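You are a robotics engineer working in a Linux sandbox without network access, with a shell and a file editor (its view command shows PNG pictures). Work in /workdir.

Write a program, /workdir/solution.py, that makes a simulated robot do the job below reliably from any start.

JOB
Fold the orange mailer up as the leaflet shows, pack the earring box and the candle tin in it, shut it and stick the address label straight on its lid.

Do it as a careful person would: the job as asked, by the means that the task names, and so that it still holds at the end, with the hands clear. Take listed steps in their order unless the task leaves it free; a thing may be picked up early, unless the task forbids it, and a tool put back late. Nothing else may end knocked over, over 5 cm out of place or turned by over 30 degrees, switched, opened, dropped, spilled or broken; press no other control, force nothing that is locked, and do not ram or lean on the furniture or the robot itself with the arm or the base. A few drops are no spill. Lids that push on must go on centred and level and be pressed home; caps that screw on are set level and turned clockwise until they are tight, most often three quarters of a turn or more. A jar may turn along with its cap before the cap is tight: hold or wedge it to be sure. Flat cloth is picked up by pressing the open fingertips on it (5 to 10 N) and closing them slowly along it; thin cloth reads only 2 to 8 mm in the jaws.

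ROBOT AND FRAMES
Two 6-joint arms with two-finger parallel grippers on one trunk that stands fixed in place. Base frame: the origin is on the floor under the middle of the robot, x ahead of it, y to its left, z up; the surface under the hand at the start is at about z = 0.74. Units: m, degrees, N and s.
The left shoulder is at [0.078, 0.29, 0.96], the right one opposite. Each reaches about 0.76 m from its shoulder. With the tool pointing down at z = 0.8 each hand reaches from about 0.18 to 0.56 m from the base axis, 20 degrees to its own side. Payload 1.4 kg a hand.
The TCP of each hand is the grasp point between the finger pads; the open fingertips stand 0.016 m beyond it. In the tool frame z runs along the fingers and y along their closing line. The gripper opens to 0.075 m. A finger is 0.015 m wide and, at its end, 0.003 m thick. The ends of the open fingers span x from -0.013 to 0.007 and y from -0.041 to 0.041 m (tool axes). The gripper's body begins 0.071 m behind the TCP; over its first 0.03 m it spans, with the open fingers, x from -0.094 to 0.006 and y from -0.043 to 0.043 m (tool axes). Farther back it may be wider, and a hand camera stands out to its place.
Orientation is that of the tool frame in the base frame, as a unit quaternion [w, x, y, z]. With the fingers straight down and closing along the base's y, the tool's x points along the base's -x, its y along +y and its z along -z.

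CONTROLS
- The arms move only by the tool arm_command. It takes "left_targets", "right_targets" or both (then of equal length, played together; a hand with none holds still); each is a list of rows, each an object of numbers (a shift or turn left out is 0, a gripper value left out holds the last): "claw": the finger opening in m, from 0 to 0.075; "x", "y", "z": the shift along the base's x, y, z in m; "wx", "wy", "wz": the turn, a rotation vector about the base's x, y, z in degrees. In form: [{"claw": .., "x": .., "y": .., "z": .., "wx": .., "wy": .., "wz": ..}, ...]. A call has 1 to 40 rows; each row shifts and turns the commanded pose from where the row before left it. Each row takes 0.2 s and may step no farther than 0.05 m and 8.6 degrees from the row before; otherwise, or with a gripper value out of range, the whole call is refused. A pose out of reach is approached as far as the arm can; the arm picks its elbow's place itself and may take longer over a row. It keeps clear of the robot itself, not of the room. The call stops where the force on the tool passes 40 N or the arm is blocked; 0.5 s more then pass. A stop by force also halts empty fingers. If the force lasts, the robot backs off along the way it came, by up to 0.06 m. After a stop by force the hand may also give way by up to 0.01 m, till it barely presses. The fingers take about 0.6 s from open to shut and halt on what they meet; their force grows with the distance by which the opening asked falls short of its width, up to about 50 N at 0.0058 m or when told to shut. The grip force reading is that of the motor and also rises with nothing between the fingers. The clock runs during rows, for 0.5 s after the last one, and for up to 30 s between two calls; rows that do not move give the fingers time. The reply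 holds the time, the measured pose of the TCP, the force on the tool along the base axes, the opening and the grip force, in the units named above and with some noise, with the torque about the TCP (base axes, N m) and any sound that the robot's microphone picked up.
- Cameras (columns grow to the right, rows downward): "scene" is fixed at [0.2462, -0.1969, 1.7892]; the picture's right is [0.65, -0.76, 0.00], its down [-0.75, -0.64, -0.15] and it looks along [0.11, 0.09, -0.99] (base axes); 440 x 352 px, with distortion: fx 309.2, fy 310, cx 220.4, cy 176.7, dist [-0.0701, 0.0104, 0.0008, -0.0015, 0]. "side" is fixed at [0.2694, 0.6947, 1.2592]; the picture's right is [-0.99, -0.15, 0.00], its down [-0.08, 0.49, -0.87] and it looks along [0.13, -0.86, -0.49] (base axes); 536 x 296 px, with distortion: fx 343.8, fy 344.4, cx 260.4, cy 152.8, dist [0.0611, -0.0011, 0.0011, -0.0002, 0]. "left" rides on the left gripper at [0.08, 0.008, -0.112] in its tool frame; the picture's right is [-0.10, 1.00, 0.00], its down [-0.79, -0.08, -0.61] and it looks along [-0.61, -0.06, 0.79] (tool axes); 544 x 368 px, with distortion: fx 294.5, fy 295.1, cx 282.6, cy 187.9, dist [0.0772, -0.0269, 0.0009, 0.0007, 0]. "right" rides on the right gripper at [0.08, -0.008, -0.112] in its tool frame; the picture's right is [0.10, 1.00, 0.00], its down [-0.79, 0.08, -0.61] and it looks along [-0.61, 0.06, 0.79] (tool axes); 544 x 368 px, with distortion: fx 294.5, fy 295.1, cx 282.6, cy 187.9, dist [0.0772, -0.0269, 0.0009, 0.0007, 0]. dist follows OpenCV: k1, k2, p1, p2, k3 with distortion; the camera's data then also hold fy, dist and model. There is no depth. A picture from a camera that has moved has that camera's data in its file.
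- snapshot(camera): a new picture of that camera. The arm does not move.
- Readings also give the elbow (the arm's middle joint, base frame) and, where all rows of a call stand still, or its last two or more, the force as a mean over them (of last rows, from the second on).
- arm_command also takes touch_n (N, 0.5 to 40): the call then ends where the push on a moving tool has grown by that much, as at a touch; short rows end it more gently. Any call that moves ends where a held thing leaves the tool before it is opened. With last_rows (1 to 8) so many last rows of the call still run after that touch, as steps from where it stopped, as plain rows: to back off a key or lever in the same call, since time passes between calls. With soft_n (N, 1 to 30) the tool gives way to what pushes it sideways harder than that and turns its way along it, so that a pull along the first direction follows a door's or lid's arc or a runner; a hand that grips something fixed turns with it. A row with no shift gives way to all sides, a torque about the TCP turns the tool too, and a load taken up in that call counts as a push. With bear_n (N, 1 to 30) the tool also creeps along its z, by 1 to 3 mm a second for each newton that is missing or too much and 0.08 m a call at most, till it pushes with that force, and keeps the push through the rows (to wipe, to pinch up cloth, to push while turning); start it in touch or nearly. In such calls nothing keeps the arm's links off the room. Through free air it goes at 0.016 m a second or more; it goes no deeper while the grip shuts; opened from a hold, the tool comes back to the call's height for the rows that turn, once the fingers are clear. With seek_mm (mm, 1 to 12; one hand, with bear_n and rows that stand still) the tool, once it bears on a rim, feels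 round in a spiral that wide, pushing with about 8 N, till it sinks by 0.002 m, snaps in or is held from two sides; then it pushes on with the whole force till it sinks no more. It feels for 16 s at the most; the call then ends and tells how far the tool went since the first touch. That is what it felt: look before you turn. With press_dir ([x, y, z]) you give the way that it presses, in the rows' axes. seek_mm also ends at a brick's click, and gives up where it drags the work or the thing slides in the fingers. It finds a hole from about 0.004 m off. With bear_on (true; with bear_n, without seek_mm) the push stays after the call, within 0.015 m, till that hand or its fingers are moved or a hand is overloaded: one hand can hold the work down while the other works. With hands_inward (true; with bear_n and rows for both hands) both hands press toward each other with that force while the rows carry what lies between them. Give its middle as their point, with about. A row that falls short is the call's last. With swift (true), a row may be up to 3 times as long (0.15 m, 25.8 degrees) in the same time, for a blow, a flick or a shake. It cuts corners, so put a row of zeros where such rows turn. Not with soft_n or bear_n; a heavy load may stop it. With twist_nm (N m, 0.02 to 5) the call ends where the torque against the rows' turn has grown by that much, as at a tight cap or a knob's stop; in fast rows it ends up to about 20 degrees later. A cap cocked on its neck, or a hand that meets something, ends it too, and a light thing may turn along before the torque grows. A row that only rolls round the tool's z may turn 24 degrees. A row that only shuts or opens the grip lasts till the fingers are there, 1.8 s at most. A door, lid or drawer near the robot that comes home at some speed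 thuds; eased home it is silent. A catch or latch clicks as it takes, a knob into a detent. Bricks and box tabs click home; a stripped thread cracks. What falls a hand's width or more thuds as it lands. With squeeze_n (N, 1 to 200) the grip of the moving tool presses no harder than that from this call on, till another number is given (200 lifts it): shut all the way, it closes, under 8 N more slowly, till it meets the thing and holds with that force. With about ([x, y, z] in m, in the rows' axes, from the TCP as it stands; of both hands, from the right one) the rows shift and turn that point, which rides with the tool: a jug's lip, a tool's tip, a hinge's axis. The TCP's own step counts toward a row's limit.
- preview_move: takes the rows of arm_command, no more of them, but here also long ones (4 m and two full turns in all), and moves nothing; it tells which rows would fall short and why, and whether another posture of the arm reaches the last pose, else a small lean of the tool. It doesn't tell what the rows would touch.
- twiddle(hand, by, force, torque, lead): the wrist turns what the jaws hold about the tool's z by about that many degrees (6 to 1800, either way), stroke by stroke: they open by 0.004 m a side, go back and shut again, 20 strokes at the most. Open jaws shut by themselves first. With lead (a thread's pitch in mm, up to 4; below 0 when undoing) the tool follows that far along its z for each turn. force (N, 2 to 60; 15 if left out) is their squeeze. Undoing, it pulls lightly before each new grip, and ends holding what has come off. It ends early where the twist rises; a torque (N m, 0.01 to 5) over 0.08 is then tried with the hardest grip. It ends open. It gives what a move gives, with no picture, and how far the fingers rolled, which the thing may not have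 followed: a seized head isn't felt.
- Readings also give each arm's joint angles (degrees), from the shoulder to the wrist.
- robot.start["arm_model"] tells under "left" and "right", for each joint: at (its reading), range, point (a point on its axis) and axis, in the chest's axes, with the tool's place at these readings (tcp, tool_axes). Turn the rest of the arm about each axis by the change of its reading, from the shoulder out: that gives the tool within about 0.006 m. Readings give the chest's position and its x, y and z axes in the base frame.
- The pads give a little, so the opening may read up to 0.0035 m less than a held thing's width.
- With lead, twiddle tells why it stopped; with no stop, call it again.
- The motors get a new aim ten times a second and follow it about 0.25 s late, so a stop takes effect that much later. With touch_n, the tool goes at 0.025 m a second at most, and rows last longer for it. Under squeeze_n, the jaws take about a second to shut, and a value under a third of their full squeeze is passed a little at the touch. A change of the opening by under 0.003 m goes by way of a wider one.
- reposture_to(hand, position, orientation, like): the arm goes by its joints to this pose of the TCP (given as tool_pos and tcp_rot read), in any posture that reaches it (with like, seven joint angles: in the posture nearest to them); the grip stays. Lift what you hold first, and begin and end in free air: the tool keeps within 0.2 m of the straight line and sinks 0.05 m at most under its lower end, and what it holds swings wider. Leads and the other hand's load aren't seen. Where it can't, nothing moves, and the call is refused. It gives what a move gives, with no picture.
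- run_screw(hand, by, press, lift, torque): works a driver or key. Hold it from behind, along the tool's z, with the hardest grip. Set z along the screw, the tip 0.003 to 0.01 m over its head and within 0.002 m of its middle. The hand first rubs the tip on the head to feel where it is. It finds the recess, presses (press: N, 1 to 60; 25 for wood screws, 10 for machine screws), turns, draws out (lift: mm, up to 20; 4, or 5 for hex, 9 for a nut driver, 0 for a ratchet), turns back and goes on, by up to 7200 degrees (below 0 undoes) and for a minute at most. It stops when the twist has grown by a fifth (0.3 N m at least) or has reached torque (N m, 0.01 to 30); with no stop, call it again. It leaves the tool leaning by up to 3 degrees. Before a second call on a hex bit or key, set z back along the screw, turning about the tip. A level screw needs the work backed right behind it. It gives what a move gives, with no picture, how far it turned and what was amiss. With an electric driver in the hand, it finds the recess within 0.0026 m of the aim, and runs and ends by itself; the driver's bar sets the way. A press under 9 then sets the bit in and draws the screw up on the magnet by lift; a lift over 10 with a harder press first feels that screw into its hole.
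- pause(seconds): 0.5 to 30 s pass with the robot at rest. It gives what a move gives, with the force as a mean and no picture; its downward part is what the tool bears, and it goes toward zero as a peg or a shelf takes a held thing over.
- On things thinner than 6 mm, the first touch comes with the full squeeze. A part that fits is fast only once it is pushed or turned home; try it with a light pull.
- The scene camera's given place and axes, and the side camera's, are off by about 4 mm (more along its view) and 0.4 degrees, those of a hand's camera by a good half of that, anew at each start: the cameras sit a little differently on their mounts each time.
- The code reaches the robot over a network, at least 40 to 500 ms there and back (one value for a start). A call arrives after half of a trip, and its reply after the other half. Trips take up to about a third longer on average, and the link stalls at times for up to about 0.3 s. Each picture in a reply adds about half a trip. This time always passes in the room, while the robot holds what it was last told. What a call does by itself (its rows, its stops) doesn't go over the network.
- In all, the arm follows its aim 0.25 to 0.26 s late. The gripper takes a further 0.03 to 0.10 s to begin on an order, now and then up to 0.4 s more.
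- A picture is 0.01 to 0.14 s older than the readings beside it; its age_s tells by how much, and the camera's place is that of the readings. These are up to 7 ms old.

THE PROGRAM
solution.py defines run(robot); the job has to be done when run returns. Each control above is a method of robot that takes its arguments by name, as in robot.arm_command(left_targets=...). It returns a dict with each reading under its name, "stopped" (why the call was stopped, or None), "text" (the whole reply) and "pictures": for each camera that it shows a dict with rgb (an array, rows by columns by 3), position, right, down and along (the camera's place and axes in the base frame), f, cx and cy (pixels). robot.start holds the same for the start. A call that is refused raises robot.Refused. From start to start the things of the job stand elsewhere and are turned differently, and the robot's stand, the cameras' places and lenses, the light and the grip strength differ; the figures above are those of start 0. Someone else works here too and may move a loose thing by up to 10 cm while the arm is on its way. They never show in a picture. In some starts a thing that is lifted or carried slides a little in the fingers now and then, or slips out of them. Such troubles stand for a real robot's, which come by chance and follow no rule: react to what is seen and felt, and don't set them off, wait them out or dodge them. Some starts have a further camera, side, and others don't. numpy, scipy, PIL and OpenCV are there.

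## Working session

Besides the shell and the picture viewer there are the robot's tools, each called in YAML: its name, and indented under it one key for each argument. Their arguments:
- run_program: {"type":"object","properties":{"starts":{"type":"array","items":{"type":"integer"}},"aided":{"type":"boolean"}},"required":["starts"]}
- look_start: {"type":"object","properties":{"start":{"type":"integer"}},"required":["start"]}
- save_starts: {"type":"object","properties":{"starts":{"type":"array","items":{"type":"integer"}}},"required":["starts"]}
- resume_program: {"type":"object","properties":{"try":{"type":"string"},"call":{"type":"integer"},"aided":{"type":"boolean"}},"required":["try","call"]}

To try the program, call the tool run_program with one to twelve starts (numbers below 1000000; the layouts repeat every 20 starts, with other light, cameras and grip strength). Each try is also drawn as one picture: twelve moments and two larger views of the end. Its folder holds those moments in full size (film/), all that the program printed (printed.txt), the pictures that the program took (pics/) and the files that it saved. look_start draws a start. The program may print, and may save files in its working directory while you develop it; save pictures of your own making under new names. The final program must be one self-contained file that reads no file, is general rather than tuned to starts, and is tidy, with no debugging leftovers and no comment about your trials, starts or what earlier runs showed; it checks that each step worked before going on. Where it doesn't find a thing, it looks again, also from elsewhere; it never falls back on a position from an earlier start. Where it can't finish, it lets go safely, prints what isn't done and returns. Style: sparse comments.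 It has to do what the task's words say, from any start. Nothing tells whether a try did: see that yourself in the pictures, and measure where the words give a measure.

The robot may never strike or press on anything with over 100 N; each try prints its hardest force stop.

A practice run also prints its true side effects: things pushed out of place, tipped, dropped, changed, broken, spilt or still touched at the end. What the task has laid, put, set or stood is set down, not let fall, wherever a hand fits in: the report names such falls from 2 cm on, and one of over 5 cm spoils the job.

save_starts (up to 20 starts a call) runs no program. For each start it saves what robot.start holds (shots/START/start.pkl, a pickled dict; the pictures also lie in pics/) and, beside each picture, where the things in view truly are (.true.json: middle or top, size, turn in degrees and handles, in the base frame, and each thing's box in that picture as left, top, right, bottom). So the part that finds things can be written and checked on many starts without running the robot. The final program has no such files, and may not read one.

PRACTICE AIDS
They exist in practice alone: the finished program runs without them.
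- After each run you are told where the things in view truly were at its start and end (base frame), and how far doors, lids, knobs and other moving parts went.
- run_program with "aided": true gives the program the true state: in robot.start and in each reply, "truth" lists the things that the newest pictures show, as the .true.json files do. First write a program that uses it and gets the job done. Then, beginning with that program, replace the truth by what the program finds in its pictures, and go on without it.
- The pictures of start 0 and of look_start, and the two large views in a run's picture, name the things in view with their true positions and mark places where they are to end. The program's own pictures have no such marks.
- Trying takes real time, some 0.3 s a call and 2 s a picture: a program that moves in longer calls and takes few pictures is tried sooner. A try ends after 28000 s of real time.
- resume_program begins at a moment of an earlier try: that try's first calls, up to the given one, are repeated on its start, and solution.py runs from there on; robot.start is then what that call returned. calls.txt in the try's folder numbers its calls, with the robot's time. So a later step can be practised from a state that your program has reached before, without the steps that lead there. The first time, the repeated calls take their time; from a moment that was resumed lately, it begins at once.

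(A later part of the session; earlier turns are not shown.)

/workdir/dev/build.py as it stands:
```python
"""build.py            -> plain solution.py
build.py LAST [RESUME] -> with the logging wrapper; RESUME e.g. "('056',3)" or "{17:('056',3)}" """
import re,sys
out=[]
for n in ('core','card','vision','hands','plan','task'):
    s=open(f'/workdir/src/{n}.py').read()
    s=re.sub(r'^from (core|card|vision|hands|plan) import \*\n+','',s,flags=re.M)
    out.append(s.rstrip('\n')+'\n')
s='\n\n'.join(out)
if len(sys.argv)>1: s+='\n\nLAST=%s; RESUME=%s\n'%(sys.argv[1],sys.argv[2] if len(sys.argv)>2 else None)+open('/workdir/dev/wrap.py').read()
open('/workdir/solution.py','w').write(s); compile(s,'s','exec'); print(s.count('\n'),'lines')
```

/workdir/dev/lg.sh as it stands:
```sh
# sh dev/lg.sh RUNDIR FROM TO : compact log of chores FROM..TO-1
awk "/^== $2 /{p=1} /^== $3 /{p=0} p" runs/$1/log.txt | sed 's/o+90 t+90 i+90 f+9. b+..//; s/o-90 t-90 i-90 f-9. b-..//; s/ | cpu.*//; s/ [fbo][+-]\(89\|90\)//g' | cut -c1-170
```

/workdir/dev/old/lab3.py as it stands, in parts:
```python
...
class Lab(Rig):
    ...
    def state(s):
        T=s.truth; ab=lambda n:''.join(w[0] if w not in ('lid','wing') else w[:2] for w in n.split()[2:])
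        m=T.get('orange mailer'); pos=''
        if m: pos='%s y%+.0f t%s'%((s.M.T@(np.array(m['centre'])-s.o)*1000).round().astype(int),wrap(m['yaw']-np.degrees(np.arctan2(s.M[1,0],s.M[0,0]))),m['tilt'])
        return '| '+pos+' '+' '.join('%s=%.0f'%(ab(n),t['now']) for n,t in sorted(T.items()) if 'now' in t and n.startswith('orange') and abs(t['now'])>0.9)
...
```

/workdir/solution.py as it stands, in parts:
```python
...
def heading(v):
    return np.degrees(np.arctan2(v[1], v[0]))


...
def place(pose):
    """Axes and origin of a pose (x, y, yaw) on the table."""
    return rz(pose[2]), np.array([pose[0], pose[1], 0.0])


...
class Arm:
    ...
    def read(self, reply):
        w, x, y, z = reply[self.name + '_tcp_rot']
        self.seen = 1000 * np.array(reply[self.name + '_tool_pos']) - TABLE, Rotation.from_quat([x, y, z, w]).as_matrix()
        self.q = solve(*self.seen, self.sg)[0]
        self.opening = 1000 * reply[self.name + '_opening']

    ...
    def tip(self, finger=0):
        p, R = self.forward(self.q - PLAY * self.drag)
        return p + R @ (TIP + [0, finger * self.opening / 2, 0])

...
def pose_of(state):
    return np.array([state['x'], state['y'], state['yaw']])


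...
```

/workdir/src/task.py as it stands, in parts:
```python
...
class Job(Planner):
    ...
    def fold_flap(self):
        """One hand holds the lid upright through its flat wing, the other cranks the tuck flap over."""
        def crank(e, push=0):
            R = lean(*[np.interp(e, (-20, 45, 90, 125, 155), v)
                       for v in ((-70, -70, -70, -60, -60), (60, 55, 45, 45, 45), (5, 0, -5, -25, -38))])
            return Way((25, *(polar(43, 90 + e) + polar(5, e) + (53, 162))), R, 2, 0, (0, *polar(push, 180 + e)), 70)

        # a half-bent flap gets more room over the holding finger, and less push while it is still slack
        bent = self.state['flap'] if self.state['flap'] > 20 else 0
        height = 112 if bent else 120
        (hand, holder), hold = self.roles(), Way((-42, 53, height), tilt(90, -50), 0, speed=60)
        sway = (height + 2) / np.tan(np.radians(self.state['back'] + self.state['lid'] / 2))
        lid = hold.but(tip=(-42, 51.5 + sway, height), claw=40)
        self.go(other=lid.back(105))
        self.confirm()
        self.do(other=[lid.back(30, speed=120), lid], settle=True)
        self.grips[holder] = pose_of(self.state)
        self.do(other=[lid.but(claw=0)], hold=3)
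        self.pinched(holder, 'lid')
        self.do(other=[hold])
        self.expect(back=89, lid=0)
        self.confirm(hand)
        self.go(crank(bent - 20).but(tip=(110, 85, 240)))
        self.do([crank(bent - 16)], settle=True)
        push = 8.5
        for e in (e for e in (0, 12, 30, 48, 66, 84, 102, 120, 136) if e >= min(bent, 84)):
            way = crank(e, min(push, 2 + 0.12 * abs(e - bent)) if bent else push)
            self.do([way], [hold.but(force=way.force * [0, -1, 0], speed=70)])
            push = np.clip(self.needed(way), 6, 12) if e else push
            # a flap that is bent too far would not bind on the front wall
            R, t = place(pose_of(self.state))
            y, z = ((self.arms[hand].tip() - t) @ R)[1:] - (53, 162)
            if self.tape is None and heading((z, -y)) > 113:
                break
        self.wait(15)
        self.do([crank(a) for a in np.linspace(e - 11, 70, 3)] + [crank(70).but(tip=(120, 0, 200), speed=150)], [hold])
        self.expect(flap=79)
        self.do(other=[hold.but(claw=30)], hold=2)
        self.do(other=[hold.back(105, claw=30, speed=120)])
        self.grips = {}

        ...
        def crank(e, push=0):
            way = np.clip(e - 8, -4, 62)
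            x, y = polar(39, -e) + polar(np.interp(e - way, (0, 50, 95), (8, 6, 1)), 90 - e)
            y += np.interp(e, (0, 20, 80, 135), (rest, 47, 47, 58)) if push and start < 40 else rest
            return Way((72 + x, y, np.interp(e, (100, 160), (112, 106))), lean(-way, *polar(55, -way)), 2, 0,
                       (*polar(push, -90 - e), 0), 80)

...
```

```bash
cd /workdir && python - <<'E'
p='src/task.py'; s=open(p).read()
a="bent = self.state['flap'] if self.state['flap'] > 20 else 0"
b="bent = min(int(self.state['flap']), 90) if self.state['flap'] > 20 else 0"
assert a in s; s=s.replace(a,b)
a='''        for e in (e for e in (0, 12, 30, 48, 66, 84, 102, 120, 136) if e >= min(bent, 84)):
            way = crank(e, min(push, 2 + 0.12 * abs(e - bent)) if bent else push)
'''
b='''        for e in range(bent + 10, 137, 10) if bent else (0, 12, 30, 48, 66, 84, 102, 120, 136):
            way = crank(e, min(push, 2 + 0.12 * (e - bent)) if bent else push)
'''
assert a in s; s=s.replace(a,b)
a='''            # a flap that is bent too far would not bind on the front wall
            R, t = place(pose_of(self.state))
            y, z = ((self.arms[hand].tip() - t) @ R)[1:] - (53, 162)
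            if self.tape is None and heading((z, -y)) > 113:
                break
'''
b='''            # bent too far, the flap would not bind on the front wall; pushed on when stuck, it would tip the mailer
            R, t = place(pose_of(self.state))
            y, z = ((self.arms[hand].tip() - t) @ R)[1:] - (53, 162)
            reached = heading((z, -y))
            if self.tape is None and (reached > 113 or e > 110 and reached < e - 16):
                break
'''
assert a in s; s=s.replace(a,b)
open(p,'w').write(s)
E
(for n in 13 4 7 16; do OMP_NUM_THREADS=1 python dev/mock.py $n & done; wait) 2>&1 | cut -c1-250 | tail -12; python dev/build.py 20 "('086',12)" && sed -i 's/height = 112 if bent else 120/height = 112 if bent else 128/' solution.py && grep -n "height = 112" solution.py
```

```text
4 front 327 ppss30 30 30 s24 24 28 26 30 30 30 p30 p21 29 25 s19 19 30  V1 (48, 1, -8)>(48, -8)  | t 820 calls 339 pics 111 cpu 17 bad 0
7 front 219 pps26 30 26 s24 24 15 26 30 30 30 p30 p21 29 25 s19 19 30  V1 (48, 1, 0)>(48, 0)  | t 819 calls 332 pics 106 cpu 18 bad 0
13 front 273 ps30 30 30 s24 25 s28 s30 30 30 30 p30 p15 30 30 s18 18 29  V1 (48, -1, 0)>(48, 0)  | t 824 calls 340 pics 113 cpu 20 bad 0
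16 front 168 ss17 21 17 s19 s24 s11 s30 30 30 28 p28 ps30 30 s30 s18 18 20  V1 (48, -1, -16)>(48, -16)  | t 883 calls 364 pics 129 cpu 25 bad 0
2493 lines
2019:        height = 112 if bent else 128
```

resume_program:
  try: "086_start1014"
  call: 344
  aided: true

```text
start 1014: the program ran to its end; ended at 1186 s after 273 calls; force stops 0; side effects: none; picture: runs/095_start1014/film.png
truly, at the start (base frame, m): orange mailer middle [0.407, 0.051, 0.741], turned -81.0 degrees; earring box middle [0.326, 0.33, 0.748], turned -99.0 degrees; orange mailer inside top [0.411, 0.051, 0.743], turned -81.0 degrees; candle tin middle [0.434, 0.349, 0.748], turned 16.0 degrees; address label middle [0.583, -0.211, 0.815], turned -74.0 degrees; orange mailer right front ear middle [0.346, -0.063, 0.741], turned to -0.0 degrees (shut 90.0, open 0.0); orange mailer front wall middle [0.328, 0.038, 0.741], turned to 0.0 degrees (shut 90.0, open 0.0); orange mailer left inner wall middle [0.379, 0.225, 0.741], turned to -0.0 degrees (shut 90.0, open 0.0); orange mailer left wall top middle [0.384, 0.194, 0.741], turned to -0.0 degrees (shut 90.0, open 0.0); orange mailer left outer wall middle [0.389, 0.162, 0.741], turned to -0.0 degrees (shut 90.0, open 0.0); orange mailer left front ear middle [0.313, 0.139, 0.741], turned to -0.0 degrees (shut 90.0, open 0.0); orange mailer right outer wall middle [0.426, -0.06, 0.741], turned to -0.0 degrees (shut 90.0, open 0.0); orange mailer right wall top middle [0.431, -0.092, 0.741], turned to -0.0 degrees (shut 90.0, open 0.0); orange mailer left back ear middle [0.469, 0.165, 0.741], turned to 0.0 degrees (shut 90.0, open 0.0); orange mailer right inner wall middle [0.436, -0.123, 0.741], turned to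 -0.0 degrees (shut 90.0, open 0.0); orange mailer right back ear middle [0.502, -0.037, 0.741], turned to 0.0 degrees (shut 90.0, open 0.0)
truly, at the end (base frame, m): orange mailer middle [0.399, 0.021, 0.741], turned -69.0 degrees; earring box middle [0.402, -0.007, 0.751], turned -159.0 degrees; address label middle [0.409, 0.01, 0.799], turned -69.0 degrees; orange mailer left wall top middle [0.371, 0.096, 0.799], turned to 93.4 degrees (shut 90.0, open 0.0); orange mailer left outer wall middle [0.37, 0.099, 0.771], turned to 89.5 degrees (shut 90.0, open 0.0); orange mailer left inner wall middle [0.372, 0.093, 0.771], turned to 85.9 degrees (shut 90.0, open 0.0); orange mailer left lid wing middle [0.376, 0.085, 0.776], turned to 100.4 degrees (shut 90.0, open 0.0); orange mailer right front ear middle [0.4, -0.064, 0.77], turned to 89.4 degrees (shut 90.0, open 0.0); orange mailer front wall middle [0.35, 0.003, 0.77], turned to 88.1 degrees (shut 90.0, open 0.0); orange mailer tuck flap middle [0.354, 0.004, 0.769], turned to 88.2 degrees (shut 90.0, open 0.0); orange mailer lid middle [0.4, 0.021, 0.797], turned to 91.3 degrees (shut 90.0, open 0.0); orange mailer right wall top middle [0.428, -0.054, 0.799], turned to 93.1 degrees (shut 90.0, open 0.0); orange mailer right outer wall middle [0.429, -0.057, 0.771], turned to 89.5 degrees (shut 90.0, open 0.0); orange mailer right lid wing middle [0.424, -0.041, 0.777], turned to 103.1 degrees (shut 90.0, open 0.0); orange mailer right inner wall middle [0.426, -0.05, 0.771], turned to 86.2 degrees (shut 90.0, open 0.0); orange mailer back wall middle [0.447, 0.039, 0.771], turned to 91.3 degrees (shut 90.0, open 0.0)
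truly, parts that move: orange mailer right front ear turns from 90 (shut) to 0 (open) degrees: -0 at the start, -0 to 90.1 on the way, 89.4 at the end; orange mailer front wall turns from 90 (shut) to 0 (open) degrees: 0 at the start, 0 to 90.8 on the way, 88.1 at the end; orange mailer left inner wall turns from 90 (shut) to 0 (open) degrees: -0 at the start, -0 to 85.9 on the way, 85.9 at the end; orange mailer left wall top turns from 90 (shut) to 0 (open) degrees: -0 at the start, -0 to 94.8 on the way, 93.4 at the end; orange mailer left outer wall turns from 90 (shut) to 0 (open) degrees: -0 at the start, -0 to 89.6 on the way, 89.5 at the end; orange mailer left front ear turns from 90 (shut) to 0 (open) degrees: -0 at the start, -0 to -0 on the way, -0 at the end; orange mailer right outer wall turns from 90 (shut) to 0 (open) degrees: -0 at the start, -0 to 90.5 on the way, 89.5 at the end; orange mailer right wall top turns from 90 (shut) to 0 (open) degrees: -0 at the start, -0 to 94.3 on the way, 93.1 at the end
reached the end
```

```bash
cd /workdir && sh dev/lg.sh $(ls runs | tail -1) 12 13 | cut -c1-140 | tail -32; grep -n "TROUBLE\|GAP\|SKEW\|TURN\|GAVE\|END" runs/$(ls runs | tail -1)/log.txt
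```

```text
    364 l(-42 53 128) e(1 -0 -1) F(-0 -3 0) o1.9 | (2 -4 0) 
  LOOK 366 r (415 39 -90)  F94 B89   | true (1 -3 0) F90 B87 L3 t+94 t-95 i-84
    370 r(25 70 202) e(-0 -1 -1) F(0 -2 1) o1.7 | (1 -3 0) 
    371 r(25 58 205) e(-2 -10 -9)r(-2 -0 1) F(1 3 -2) o1.0 l(-42 55 128) e(-0 8 2)r(3 -1 -0) F(-1 -4 -0) o1.9 | (1 8 -1) T16
    372 r(25 49 205) e(-1 -4 -10) F(1 9 -1) o1.0 l(-42 55 128) e(1 7 2)r(3 -1 -1) F(-1 -6 -0) o2.1 | (2 7 -2) T19
    373 r(25 36 202) e(1 2 -10) F(-0 9 1) o1.2 l(-42 55 128) e(2 5 0)r(4 -0 -2) F(-1 -7 -1) o2.1 | (2 3 -3) L7 T24
    374 r(25 24 194) e(0 2 -12)r(0 -2 -0) F(0 8 4) o1.2 l(-42 55 128) e(2 4 0)r(4 -0 -1) F(-2 -3 0) o2.1 | (2 3 -3) T52
    375 r(25 16 184) e(2 -8 -16)r(-2 -2 0) F(0 2 4) o1.6 l(-42 55 128) e(3 4 -0)r(3 -0 -1) F(-1 -4 -0) o2.3 | (3 3 -2) T82
    376 r(25 11 171) e(2 -3 -5) F(0 3 4) o1.6 l(-42 55 128) e(3 4 -1)r(3 -0 -1) F(0 -1 0) o2.3 | (3 2 -2) 
    377 r(25 10 158) e(-1 6 8)r(1 1 0) F(-1 1 7) o1.6 l(-42 55 128) e(4 2 -1)r(2 -1 -1) F(-0 -1 1) o2.3 | (3 2 -2) 
    378 r(25 13 145) e(-0 18 19)r(3 2 -1) F(1 -1 8) o1.0 l(-42 55 128) e(5 1 -1) F(-1 1 1) o2.3 | (4 1 -1) 
    380 r(120 0 200) e(4 1 1) F(0 2 -1) o1.6 l(-42 55 128) e(3 2 -1) F(-0 -1 1) o2.3 | (4 0 -1) L4 T49
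    381 l(-42 55 128) e(3 -1 -1) F(1 -1 1) o30.0 | (4 0 -1) 
    382 l(-122 55 195) e(1 -3 -3) F(1 -1 -1) o30.0 | (4 0 -1) 
  LOOK 388 l r (418 36 -90)  F95 B90 T50   | true (1 -3 -1) L5 T49 t+94 i+85 t-95 i-85
  AT 388 (418 36 -90) s 1 leeway 27
  LOOK 390 (419 36 -91)  F95 B90 T50   | true (1 -4 -0) L5 T49 t+94 i+85 t-95 i-85
    393 l(-42 50 112) e(0 0 -1) F(0 -1 1) o39.6 | (1 -3 -1) 
    394 l(-42 50 112) e(0 1 -1) F(-1 1 2) o2.0 | (1 -6 0) 
    395 l(-42 53 112) e(-0 0 -1) F(1 -2 -0) o2.0 | (1 -5 0) 
  LOOK 397 r (416 36 -90)  F94 B89 T50   | true (1 -3 0) F89 B87 L3 T49 t+94 t-95 i-85
    400 r(25 33 200) e(-1 0 -0) F(-0 2 -1) o3.1 | (1 -3 0) 
    401 r(25 18 188) e(-0 -1 -6) F(1 2 0) o3.1 l(-42 55 112) e(-1 2 -0) F(-1 -3 -0) o2.0 | (0 -2 -1) T68
    402 r(25 14 181) e(1 -3 -8) F(-0 4 1) o2.8 l(-42 55 112) e(-1 2 -0) F(1 -2 0) o2.0 | (0 -2 -1) T81
    403 r(25 12 174) e(2 -6 -13)r(-2 -2 -0) F(-1 2 2) o2.7 l(-42 55 112) e(-0 2 -1) F(1 -5 1) o2.0 | (0 -1 -1) T94
    404 r(25 10 167) e(3 -3 -13)r(-1 -2 -0) F(-0 1 2) o2.5 l(-42 55 112) e(1 2 -1) F(-2 0 0) o2.0 | (0 -1 -1) T102
    405 r(25 10 159) e(3 -1 -12)r(-1 -2 -0) F(-0 1 2) o2.5 l(-42 55 112) e(0 2 -1) F(0 -3 0) o2.0 | (1 -2 -1) T110
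    406 r(25 11 152) e(4 2 -12)r(-1 -1 -1) F(-2 2 1) o2.7 l(-42 55 112) e(2 1 -1) F(-0 1 0) o2.0 | (1 -2 -1) T120
    408 r(120 0 200) e(-1 2 0) F(-1 2 -0) o2.7 l(-42 55 112) e(1 3 -1) F(-0 -1 -0) o2.0 | (2 -1 -1) T72
    409 l(-42 55 112) e(-0 1 -1) F(0 -2 1) o30.1 | (2 -1 -1) 
    410 l(-122 55 179) e(-1 -0 -1) F(1 -3 -2) o30.1 | (2 -1 -1) 
  LOOK 416 l r (418 35 -90)  F95 B90 T74   | true (1 -3 -1) L5 T72 t+94 i+85 t-95 i-85
140:  GAP 565 -0.25
150:  TURN 584 2.25
161:  SKEW 606 -1.5
163:  GAP 609 -0.5
166:  SKEW 616 -1.1999999999999886
168:END 617 1185.8
```

```bash
cd /workdir && python dev/build.py && grep -n "height = 112" solution.py && diff keep/solution_091.py solution.py; cp solution.py keep/solution_096.py; cp -r src keep/src_096
```

```text
2397 lines
2019:        height = 112 if bent else 120
2017,2018c2017,2022
<         (hand, holder), hold = self.roles(), Way((-42, 53, 120), tilt(90, -50), 0, speed=60)
<         lid = hold.but(tip=(-42, 51.5 + 122 / np.tan(np.radians(self.state['back'] + self.state['lid'] / 2)), 120), claw=40)
---
>         # a half-bent flap gets more room over the holding finger, and less push while it is still slack
>         bent = min(int(self.state['flap']), 90) if self.state['flap'] > 20 else 0
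>         height = 112 if bent else 120
>         (hand, holder), hold = self.roles(), Way((-42, 53, height), tilt(90, -50), 0, speed=60)
>         sway = (height + 2) / np.tan(np.radians(self.state['back'] + self.state['lid'] / 2))
>         lid = hold.but(tip=(-42, 51.5 + sway, height), claw=40)
2028,2029c2032,2033
<         self.go(crank(-20).but(tip=(110, 85, 240)))
<         self.do([crank(-16)], settle=True)
---
>         self.go(crank(bent - 20).but(tip=(110, 85, 240)))
>         self.do([crank(bent - 16)], settle=True)
2031,2032c2035,2036
<         for e in (0, 12, 30, 48, 66, 84, 102, 120, 136):
<             way = crank(e, push)
---
>         for e in range(bent + 10, 137, 10) if bent else (0, 12, 30, 48, 66, 84, 102, 120, 136):
>             way = crank(e, min(push, 2 + 0.12 * (e - bent)) if bent else push)
2035c2039
<             # a flap that is bent too far would not bind on the front wall
---
>             # bent too far, the flap would not bind on the front wall; pushed on when stuck, it would tip the mailer
2038c2042,2043
<             if self.tape is None and heading((z, -y)) > 113:
---
>             reached = heading((z, -y))
>             if self.tape is None and (reached > 113 or e > 110 and reached < e - 16):
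```

run_program:
  starts: [1050,1051,1052,1053,1054,1055,1056,1057,1058,1059]

```text
start 1050: the program ran to its end; ended at 1156 s after 611 calls; force stops 0; side effects: none; picture: runs/096_start1050/film.png
truly, at the start (base frame, m): orange mailer middle [0.466, 0.025, 0.741], turned 129.0 degrees; earring box middle [0.421, 0.339, 0.748], turned -159.0 degrees; orange mailer inside top [0.463, 0.023, 0.743], turned 129.0 degrees; candle tin middle [0.525, 0.221, 0.748], turned -77.0 degrees; address label middle [0.562, -0.357, 0.815], turned -62.0 degrees; orange mailer lid middle [0.343, -0.076, 0.741], turned to -0.0 degrees (shut 90.0, open 0.0); orange mailer tuck flap middle [0.285, -0.124, 0.741], turned to -0.0 degrees (shut 90.0, open 0.0); orange mailer right lid wing middle [0.284, -0.004, 0.741], turned to 0.0 degrees (shut 90.0, open 0.0); orange mailer left lid wing middle [0.402, -0.148, 0.741], turned to 0.0 degrees (shut 90.0, open 0.0); orange mailer back wall middle [0.404, -0.026, 0.741], turned to -0.0 degrees (shut 90.0, open 0.0); orange mailer right back ear middle [0.34, 0.054, 0.741], turned to 0.0 degrees (shut 90.0, open 0.0); orange mailer left back ear middle [0.47, -0.104, 0.741], turned to 0.0 degrees (shut 90.0, open 0.0); orange mailer right inner wall middle [0.354, 0.161, 0.741], turned to -0.0 degrees (shut 90.0, open 0.0); orange mailer right wall top middle [0.374, 0.137, 0.741], turned to -0.0 degrees (shut 90.0, open 0.0); orange mailer right outer wall middle [0.395, 0.112, 0.741], turned to -0.0 degrees (shut 90.0, open 0.0); orange mailer left outer wall middle [0.538, -0.062, 0.741], turned to -0.0 degrees (shut 90.0, open 0.0)
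truly, at the end (base frame, m): orange mailer middle [0.38, 0.017, 0.741], turned -50.0 degrees; earring box middle [0.398, -0.006, 0.751], turned -139.0 degrees; orange mailer inside top [0.383, 0.02, 0.743], turned -50.0 degrees; candle tin middle [0.359, 0.04, 0.751], turned -25.0 degrees; address label middle [0.394, 0.01, 0.799], turned -50.0 degrees; orange mailer left wall top middle [0.329, 0.079, 0.799], turned to 93.1 degrees (shut 90.0, open 0.0); orange mailer left outer wall middle [0.327, 0.082, 0.771], turned to 89.5 degrees (shut 90.0, open 0.0); orange mailer left front ear middle [0.306, 0.06, 0.77], turned to 89.4 degrees (shut 90.0, open 0.0); orange mailer left inner wall middle [0.331, 0.076, 0.771], turned to 86.2 degrees (shut 90.0, open 0.0); orange mailer left lid wing middle [0.337, 0.071, 0.776], turned to 99.5 degrees (shut 90.0, open 0.0); orange mailer left back ear middle [0.351, 0.097, 0.769], turned to 89.5 degrees (shut 90.0, open 0.0); orange mailer front wall middle [0.339, -0.016, 0.77], turned to 88.8 degrees (shut 90.0, open 0.0); orange mailer lid middle [0.38, 0.018, 0.797], turned to 91.5 degrees (shut 90.0, open 0.0); orange mailer tuck flap middle [0.342, -0.014, 0.769], turned to 88.1 degrees (shut 90.0, open 0.0); orange mailer right front ear middle [0.408, -0.063, 0.77], turned to 89.4 degrees (shut 90.0, open 0.0); orange mailer right wall top middle [0.431, -0.045, 0.799], turned to 92.7 degrees (shut 90.0, open 0.0)
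truly, parts that move: orange mailer lid turns from 90 (shut) to 0 (open) degrees: -0 at the start, -8.8 to 96.6 on the way, 91.5 at the end; orange mailer tuck flap turns from 90 (shut) to 0 (open) degrees: -0 at the start, -0.1 to 115.8 on the way, 88.1 at the end; orange mailer right lid wing turns from 90 (shut) to 0 (open) degrees: 0 at the start, 0 to 172 on the way, 103.1 at the end; orange mailer left lid wing turns from 90 (shut) to 0 (open) degrees: 0 at the start, 0 to 167.6 on the way, 99.5 at the end; orange mailer back wall turns from 90 (shut) to 0 (open) degrees: -0 at the start, -0 to 138 on the way, 91.2 at the end; orange mailer right back ear turns from 90 (shut) to 0 (open) degrees: 0 at the start, -0.9 to 150.2 on the way, 89.5 at the end; orange mailer left back ear turns from 90 (shut) to 0 (open) degrees: 0 at the start, -4.5 to 156.1 on the way, 89.5 at the end; orange mailer right inner wall turns from 90 (shut) to 0 (open) degrees: -0 at the start, -0 to 109.8 on the way, 86.5 at the end
Done.

start 1051: the program ran to its end; ended at 593 s after 323 calls; force stops 0; side effects: none; picture: runs/096_start1051/film.png
truly, at the start (base frame, m): orange mailer middle [0.372, 0.114, 0.741], turned -136.0 degrees; earring box middle [0.343, 0.383, 0.748], turned 75.0 degrees; orange mailer inside top [0.375, 0.111, 0.743], turned -136.0 degrees; candle tin middle [0.485, 0.355, 0.748], turned 147.0 degrees; address label middle [0.455, -0.201, 0.815], turned -94.0 degrees; orange mailer right wall top middle [0.267, 0.014, 0.741], turned to -0.0 degrees (shut 90.0, open 0.0); orange mailer right inner wall middle [0.244, -0.008, 0.741], turned to -0.0 degrees (shut 90.0, open 0.0); orange mailer right outer wall middle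 [0.291, 0.036, 0.741], turned to -0.0 degrees (shut 90.0, open 0.0); orange mailer right back ear middle [0.353, -0.014, 0.741], turned to 0.0 degrees (shut 90.0, open 0.0); orange mailer front wall middle [0.317, 0.172, 0.741], turned to 0.0 degrees (shut 90.0, open 0.0); orange mailer left front ear middle [0.392, 0.242, 0.741], turned to -0.0 degrees (shut 90.0, open 0.0); orange mailer right front ear middle [0.243, 0.1, 0.741], turned to -0.0 degrees (shut 90.0, open 0.0); orange mailer right lid wing middle [0.415, -0.066, 0.741], turned to 0.0 degrees (shut 90.0, open 0.0); orange mailer back wall middle [0.428, 0.055, 0.741], turned to -0.0 degrees (shut 90.0, open 0.0); orange mailer left outer wall middle [0.454, 0.192, 0.741], turned to -0.0 degrees (shut 90.0, open 0.0); orange mailer left wall top middle [0.477, 0.214, 0.741], turned to -0.0 degrees (shut 90.0, open 0.0)
truly, at the end (base frame, m): orange mailer middle [0.37, 0.083, 0.792], turned 4.0 degrees; earring box middle [0.524, 0.49, 0.748], turned 22.0 degrees; orange mailer inside top [0.37, 0.085, 0.788], turned 4.0 degrees; candle tin middle [0.449, 0.419, 0.748], turned 149.0 degrees; address label middle [0.455, -0.201, 0.815], turned -94.0 degrees; orange mailer left front ear middle [0.267, 0.081, 0.865], turned to -0.3 degrees (shut 90.0, open 0.0); orange mailer left inner wall middle [0.194, 0.07, 0.792], turned to -1.2 degrees (shut 90.0, open 0.0); orange mailer left wall top middle [0.225, 0.074, 0.792], turned to -1.2 degrees (shut 90.0, open 0.0); orange mailer left outer wall middle [0.257, 0.076, 0.792], turned to -0.1 degrees (shut 90.0, open 0.0); orange mailer left lid wing middle [0.269, 0.196, 0.742], turned to 0.0 degrees (shut 90.0, open 0.0); orange mailer front wall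 middle [0.369, 0.088, 0.866], turned to 47.0 degrees (shut 90.0, open 0.0); orange mailer left back ear middle [0.265, 0.115, 0.742], turned to 0.2 degrees (shut 90.0, open 0.0); orange mailer tuck flap middle [0.357, 0.277, 0.742], turned to 0.0 degrees (shut 90.0, open 0.0); orange mailer lid middle [0.362, 0.202, 0.742], turned to 0.1 degrees (shut 90.0, open 0.0); orange mailer back wall middle [0.367, 0.123, 0.742], turned to 77.5 degrees (shut 90.0, open 0.0); orange mailer right front ear middle [0.472, 0.094, 0.865], turned to 0.1 degrees (shut 90.0, open 0.0)
truly, parts that move: orange mailer right wall top turns from 90 (shut) to 0 (open) degrees: -0 at the start, -0 to -0 on the way, -0 at the end; orange mailer right inner wall turns from 90 (shut) to 0 (open) degrees: -0 at the start, -0 to -0 on the way, -0 at the end; orange mailer right outer wall turns from 90 (shut) to 0 (open) degrees: -0 at the start, -0.1 to 1 on the way, 0 at the end; orange mailer right back ear turns from 90 (shut) to 0 (open) degrees: 0 at the start, 0 to 0.5 on the way, 0.2 at the end; orange mailer front wall turns from 90 (shut) to 0 (open) degrees: 0 at the start, -0.3 to 57.8 on the way, 47 at the end; orange mailer left front ear turns from 90 (shut) to 0 (open) degrees: -0 at the start, -0.3 to 0.1 on the way, -0.3 at the end; orange mailer right front ear turns from 90 (shut) to 0 (open) degrees: -0 at the start, -0 to 0.1 on the way, 0.1 at the end; orange mailer right lid wing turns from 90 (shut) to 0 (open) degrees: 0 at the start, 0 to 0.9 on the way, 0.1 at the end
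a move through free air was stopped: out of reach
the front wall is not between the fingers
the mailer cannot be brought within reach
the mailer cannot be brought within reach
the mailer cannot be brought within reach
the mailer has not taken the fold
Not done: the front wall, the right ears, the left ears, the right side wall, the left side wall, locking the right side wall, locking the left side wall, packing the earring box, packing the candle tin, the tuck flap, the right lid wing, the left lid wing, shutting the lid, pressing the lid home, the address label, keeping the lid shut, checking the label, clearing the hands

start 1052: the program ran to its end; ended at 452 s after 281 calls; force stops 1, the hardest at 40 N; side effects: none; picture: runs/096_start1052/film.png
truly, at the start (base frame, m): orange mailer middle [0.407, -0.006, 0.741], turned -42.0 degrees; earring box middle [0.275, 0.22, 0.748], turned 23.0 degrees; orange mailer inside top [0.41, -0.003, 0.743], turned -42.0 degrees; candle tin middle [0.358, 0.33, 0.748], turned 79.0 degrees; address label middle [0.485, -0.417, 0.815], turned -69.0 degrees; orange mailer front wall middle [0.353, -0.066, 0.741], turned to 0.0 degrees (shut 90.0, open 0.0); orange mailer left inner wall middle [0.276, 0.112, 0.741], turned to -0.0 degrees (shut 90.0, open 0.0); orange mailer left wall top middle [0.299, 0.091, 0.741], turned to -0.0 degrees (shut 90.0, open 0.0); orange mailer right front ear middle [0.43, -0.133, 0.741], turned to -0.0 degrees (shut 90.0, open 0.0); orange mailer left back ear middle [0.384, 0.121, 0.741], turned to 0.0 degrees (shut 90.0, open 0.0); orange mailer left front ear middle [0.278, 0.003, 0.741], turned to -0.0 degrees (shut 90.0, open 0.0); orange mailer left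 outer wall middle [0.323, 0.069, 0.741], turned to -0.0 degrees (shut 90.0, open 0.0); orange mailer left lid wing middle [0.445, 0.175, 0.741], turned to 0.0 degrees (shut 90.0, open 0.0); orange mailer right outer wall middle [0.491, -0.081, 0.741], turned to -0.0 degrees (shut 90.0, open 0.0); orange mailer back wall middle [0.461, 0.054, 0.741], turned to -0.0 degrees (shut 90.0, open 0.0); orange mailer right wall top middle [0.515, -0.103, 0.741], turned to -0.0 degrees (shut 90.0, open 0.0)
truly, at the end (base frame, m): orange mailer middle [0.371, -0.007, 0.741], turned -3.0 degrees; earring box middle [0.598, 0.354, 0.748], turned 126.0 degrees; orange mailer inside top [0.371, -0.003, 0.743], turned -3.0 degrees; candle tin middle [0.358, 0.33, 0.748], turned 79.0 degrees; address label middle [0.485, -0.417, 0.815], turned -69.0 degrees; orange mailer left lid wing middle [0.283, 0.079, 0.845], turned to 0.4 degrees (shut 90.0, open 0.0); orange mailer tuck flap middle [0.376, 0.091, 0.918], turned to -0.0 degrees (shut 90.0, open 0.0); orange mailer left front ear middle [0.265, -0.067, 0.765], turned to 0.0 degrees (shut 90.0, open 0.0); orange mailer lid middle [0.375, 0.074, 0.845], turned to 5.7 degrees (shut 90.0, open 0.0); orange mailer left back ear middle [0.272, 0.059, 0.768], turned to 0.0 degrees (shut 90.0, open 0.0); orange mailer left inner wall middle [0.195, 0.003, 0.742], turned to 0.0 degrees (shut 90.0, open 0.0); orange mailer front wall middle [0.367, -0.073, 0.766], turned to 59.8 degrees (shut 90.0, open 0.0); orange mailer left wall top middle [0.226, 0.001, 0.742], turned to 0.0 degrees (shut 90.0, open 0.0); orange mailer left outer wall middle [0.259, -0.001, 0.742], turned to 0.2 degrees (shut 90.0, open 0.0); orange mailer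 back wall middle [0.374, 0.054, 0.769], turned to 71.3 degrees (shut 90.0, open 0.0); orange mailer right lid wing middle [0.468, 0.069, 0.845], turned to 0.2 degrees (shut 90.0, open 0.0)
truly, parts that move: orange mailer front wall turns from 90 (shut) to 0 (open) degrees: 0 at the start, 0 to 104.9 on the way, 59.8 at the end; orange mailer left inner wall turns from 90 (shut) to 0 (open) degrees: -0 at the start, -0 to -0 on the way, 0 at the end; orange mailer left wall top turns from 90 (shut) to 0 (open) degrees: -0 at the start, -0 to -0 on the way, 0 at the end; orange mailer right front ear turns from 90 (shut) to 0 (open) degrees: -0 at the start, -0 to 0.1 on the way, 0.1 at the end; orange mailer left back ear turns from 90 (shut) to 0 (open) degrees: 0 at the start, -1 to 0.2 on the way, 0 at the end; orange mailer left front ear turns from 90 (shut) to 0 (open) degrees: -0 at the start, -0 to -0 on the way, 0 at the end; orange mailer left outer wall turns from 90 (shut) to 0 (open) degrees: -0 at the start, -0.2 to 0.5 on the way, 0.2 at the end; orange mailer left lid wing turns from 90 (shut) to 0 (open) degrees: 0 at the start, 0 to 0.4 on the way, 0.4 at the end
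a hand has met something on its way
a hand has met something on its way
a hand has met something on its way
a hand has met something on its way
the earring box could not be set aside
a hand has met something on its way
a hand has met something on its way
a hand has met something on its way
a hand has met something on its way
a hand has met something on its way
a hand has met something on its way
a hand has met something on its way
a hand has met something on its way
a hand has met something on its way
a hand has met something on its way
a hand has met something on its way
the mailer has not taken the fold
Not done: the right ears, the left ears, the right side wall, the left side wall, locking the right side wall, locking the left side wall, packing the earring box, packing the candle tin, the tuck flap, the right lid wing, the left lid wing, shutting the lid, pressing the lid home, the address label, keeping the lid shut, checking the label, clearing the hands

start 1053: the program ran to its end; ended at 1281 s after 641 calls; force stops 0; side effects: none; picture: runs/096_start1053/film.png
truly, at the start (base frame, m): orange mailer middle [0.394, 0.019, 0.741], turned -64.0 degrees; earring box middle [0.353, 0.428, 0.748], turned -166.0 degrees; orange mailer inside top [0.398, 0.02, 0.743], turned -64.0 degrees; candle tin middle [0.437, 0.301, 0.748], turned -103.0 degrees; address label middle [0.59, -0.266, 0.815], turned -105.0 degrees; orange mailer front wall middle [0.322, -0.016, 0.741], turned to 0.0 degrees (shut 90.0, open 0.0); orange mailer right front ear middle [0.368, -0.108, 0.741], turned to -0.0 degrees (shut 90.0, open 0.0); orange mailer left front ear middle [0.278, 0.076, 0.741], turned to -0.0 degrees (shut 90.0, open 0.0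); orange mailer left inner wall middle [0.317, 0.177, 0.741], turned to -0.0 degrees (shut 90.0, open 0.0); orange mailer left wall top middle [0.331, 0.149, 0.741], turned to -0.0 degrees (shut 90.0, open 0.0); orange mailer left outer wall middle [0.345, 0.12, 0.741], turned to -0.0 degrees (shut 90.0, open 0.0); orange mailer right outer wall middle [0.443, -0.083, 0.741], turned to -0.0 degrees (shut 90.0, open 0.0); orange mailer right wall top middle [0.457, -0.112, 0.741], turned to -0.0 degrees (shut 90.0, open 0.0); orange mailer left back ear middle [0.421, 0.145, 0.741], turned to 0.0 degrees (shut 90.0, open 0.0); orange mailer right inner wall middle [0.471, -0.14, 0.741], turned to -0.0 degrees (shut 90.0, open 0.0); orange mailer back wall middle [0.467, 0.054, 0.741], turned to -0.0 degrees (shut 90.0, open 0.0)
truly, at the end (base frame, m): orange mailer middle [0.435, 0.026, 0.741], turned -80.0 degrees; earring box middle [0.434, -0.004, 0.751], turned -172.0 degrees; orange mailer inside top [0.439, 0.027, 0.743], turned -80.0 degrees; candle tin middle [0.424, 0.053, 0.751], turned -96.0 degrees; address label middle [0.437, 0.014, 0.799], turned -81.0 degrees; orange mailer left front ear middle [0.392, 0.1, 0.77], turned to 89.4 degrees (shut 90.0, open 0.0); orange mailer left wall top middle [0.421, 0.105, 0.799], turned to 91.6 degrees (shut 90.0, open 0.0); orange mailer left outer wall middle [0.421, 0.108, 0.771], turned to 89.5 degrees (shut 90.0, open 0.0); orange mailer left inner wall middle [0.422, 0.101, 0.771], turned to 87.7 degrees (shut 90.0, open 0.0); orange mailer left lid wing middle [0.424, 0.093, 0.777], turned to 102.0 degrees (shut 90.0, open 0.0); orange mailer right front ear middle [0.419, -0.058, 0.77], turned to 89.4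 degrees (shut 90.0, open 0.0); orange mailer front wall middle [0.384, 0.017, 0.77], turned to 88.8 degrees (shut 90.0, open 0.0); orange mailer tuck flap middle [0.387, 0.018, 0.769], turned to 88.2 degrees (shut 90.0, open 0.0); orange mailer left back ear middle [0.449, 0.11, 0.769], turned to 89.5 degrees (shut 90.0, open 0.0); orange mailer right wall top middle [0.449, -0.053, 0.799], turned to 93.9 degrees (shut 90.0, open 0.0); orange mailer lid middle [0.435, 0.026, 0.797], turned to 91.4 degrees (shut 90.0, open 0.0)
truly, parts that move: orange mailer front wall turns from 90 (shut) to 0 (open) degrees: 0 at the start, 0 to 105.9 on the way, 88.8 at the end; orange mailer right front ear turns from 90 (shut) to 0 (open) degrees: -0 at the start, -0 to 162.5 on the way, 89.4 at the end; orange mailer left front ear turns from 90 (shut) to 0 (open) degrees: -0 at the start, -0 to 161.1 on the way, 89.4 at the end; orange mailer left inner wall turns from 90 (shut) to 0 (open) degrees: -0 at the start, -0 to 107.2 on the way, 87.7 at the end; orange mailer left wall top turns from 90 (shut) to 0 (open) degrees: -0 at the start, -0 to 98.2 on the way, 91.6 at the end; orange mailer left outer wall turns from 90 (shut) to 0 (open) degrees: -0 at the start, -0.2 to 90.5 on the way, 89.5 at the end; orange mailer right outer wall turns from 90 (shut) to 0 (open) degrees: -0 at the start, -0.3 to 90.5 on the way, 89.5 at the end; orange mailer right wall top turns from 90 (shut) to 0 (open) degrees: -0 at the start, -0.1 to 94.8 on the way, 93.9 at the end
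the earring box is not between the fingers
the label is still on the printer
the label is still on the printer
Done.

start 1054: the program ran to its end; ended at 991 s after 567 calls; force stops 0; side effects: none; picture: runs/096_start1054/film.png
truly, at the start (base frame, m): orange mailer middle [0.407, 0.051, 0.741], turned -81.0 degrees; earring box middle [0.326, 0.33, 0.748], turned -99.0 degrees; orange mailer inside top [0.411, 0.052, 0.743], turned -81.0 degrees; candle tin middle [0.434, 0.349, 0.748], turned 16.0 degrees; address label middle [0.583, -0.211, 0.815], turned -74.0 degrees; orange mailer right front ear middle [0.346, -0.063, 0.741], turned to -0.0 degrees (shut 90.0, open 0.0); orange mailer front wall middle [0.328, 0.038, 0.741], turned to 0.0 degrees (shut 90.0, open 0.0); orange mailer right outer wall middle [0.426, -0.06, 0.741], turned to -0.0 degrees (shut 90.0, open 0.0); orange mailer right wall top middle [0.431, -0.092, 0.741], turned to -0.0 degrees (shut 90.0, open 0.0); orange mailer left inner wall middle [0.379, 0.225, 0.741], turned to -0.0 degrees (shut 90.0, open 0.0); orange mailer left wall top middle [0.384, 0.194, 0.741], turned to -0.0 degrees (shut 90.0, open 0.0); orange mailer right inner wall middle [0.436, -0.123, 0.741], turned to -0.0 degrees (shut 90.0, open 0.0); orange mailer left front ear middle [0.313, 0.139, 0.741], turned to -0.0 degrees (shut 90.0, open 0.0); orange mailer left outer wall middle [0.389, 0.162, 0.741], turned to -0.0 degrees (shut 90.0, open 0.0); orange mailer left back ear middle [0.469, 0.165, 0.741], turned to 0.0 degrees (shut 90.0, open 0.0); orange mailer right back ear middle [0.502, -0.037, 0.741], turned to 0.0 degrees (shut 90.0, open 0.0)
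truly, at the end (base frame, m): orange mailer middle [0.406, 0.019, 0.741], turned -71.0 degrees; earring box middle [0.413, -0.008, 0.751], turned -161.0 degrees; orange mailer inside top [0.41, 0.021, 0.743], turned -71.0 degrees; candle tin middle [0.389, 0.044, 0.751], turned 23.0 degrees; address label middle [0.418, 0.009, 0.799], turned -71.0 degrees; orange mailer left wall top middle [0.38, 0.095, 0.799], turned to 93.2 degrees (shut 90.0, open 0.0); orange mailer left front ear middle [0.352, 0.085, 0.77], turned to 89.4 degrees (shut 90.0, open 0.0); orange mailer left outer wall middle [0.379, 0.098, 0.771], turned to 89.5 degrees (shut 90.0, open 0.0); orange mailer left inner wall middle [0.381, 0.092, 0.771], turned to 86.0 degrees (shut 90.0, open 0.0); orange mailer left lid wing middle [0.385, 0.085, 0.776], turned to 98.8 degrees (shut 90.0, open 0.0); orange mailer left back ear middle [0.407, 0.104, 0.769], turned to 89.5 degrees (shut 90.0, open 0.0); orange mailer right front ear middle [0.405, -0.066, 0.77], turned to 89.4 degrees (shut 90.0, open 0.0); orange mailer front wall middle [0.357, 0.002, 0.77], turned to 88.8 degrees (shut 90.0, open 0.0); orange mailer tuck flap middle [0.36, 0.003, 0.769], turned to 88.2 degrees (shut 90.0, open 0.0); orange mailer right wall top middle [0.433, -0.056, 0.799], turned to 92.7 degrees (shut 90.0, open 0.0); orange mailer lid middle [0.407, 0.02, 0.797], turned to 91.3 degrees (shut 90.0, open 0.0)
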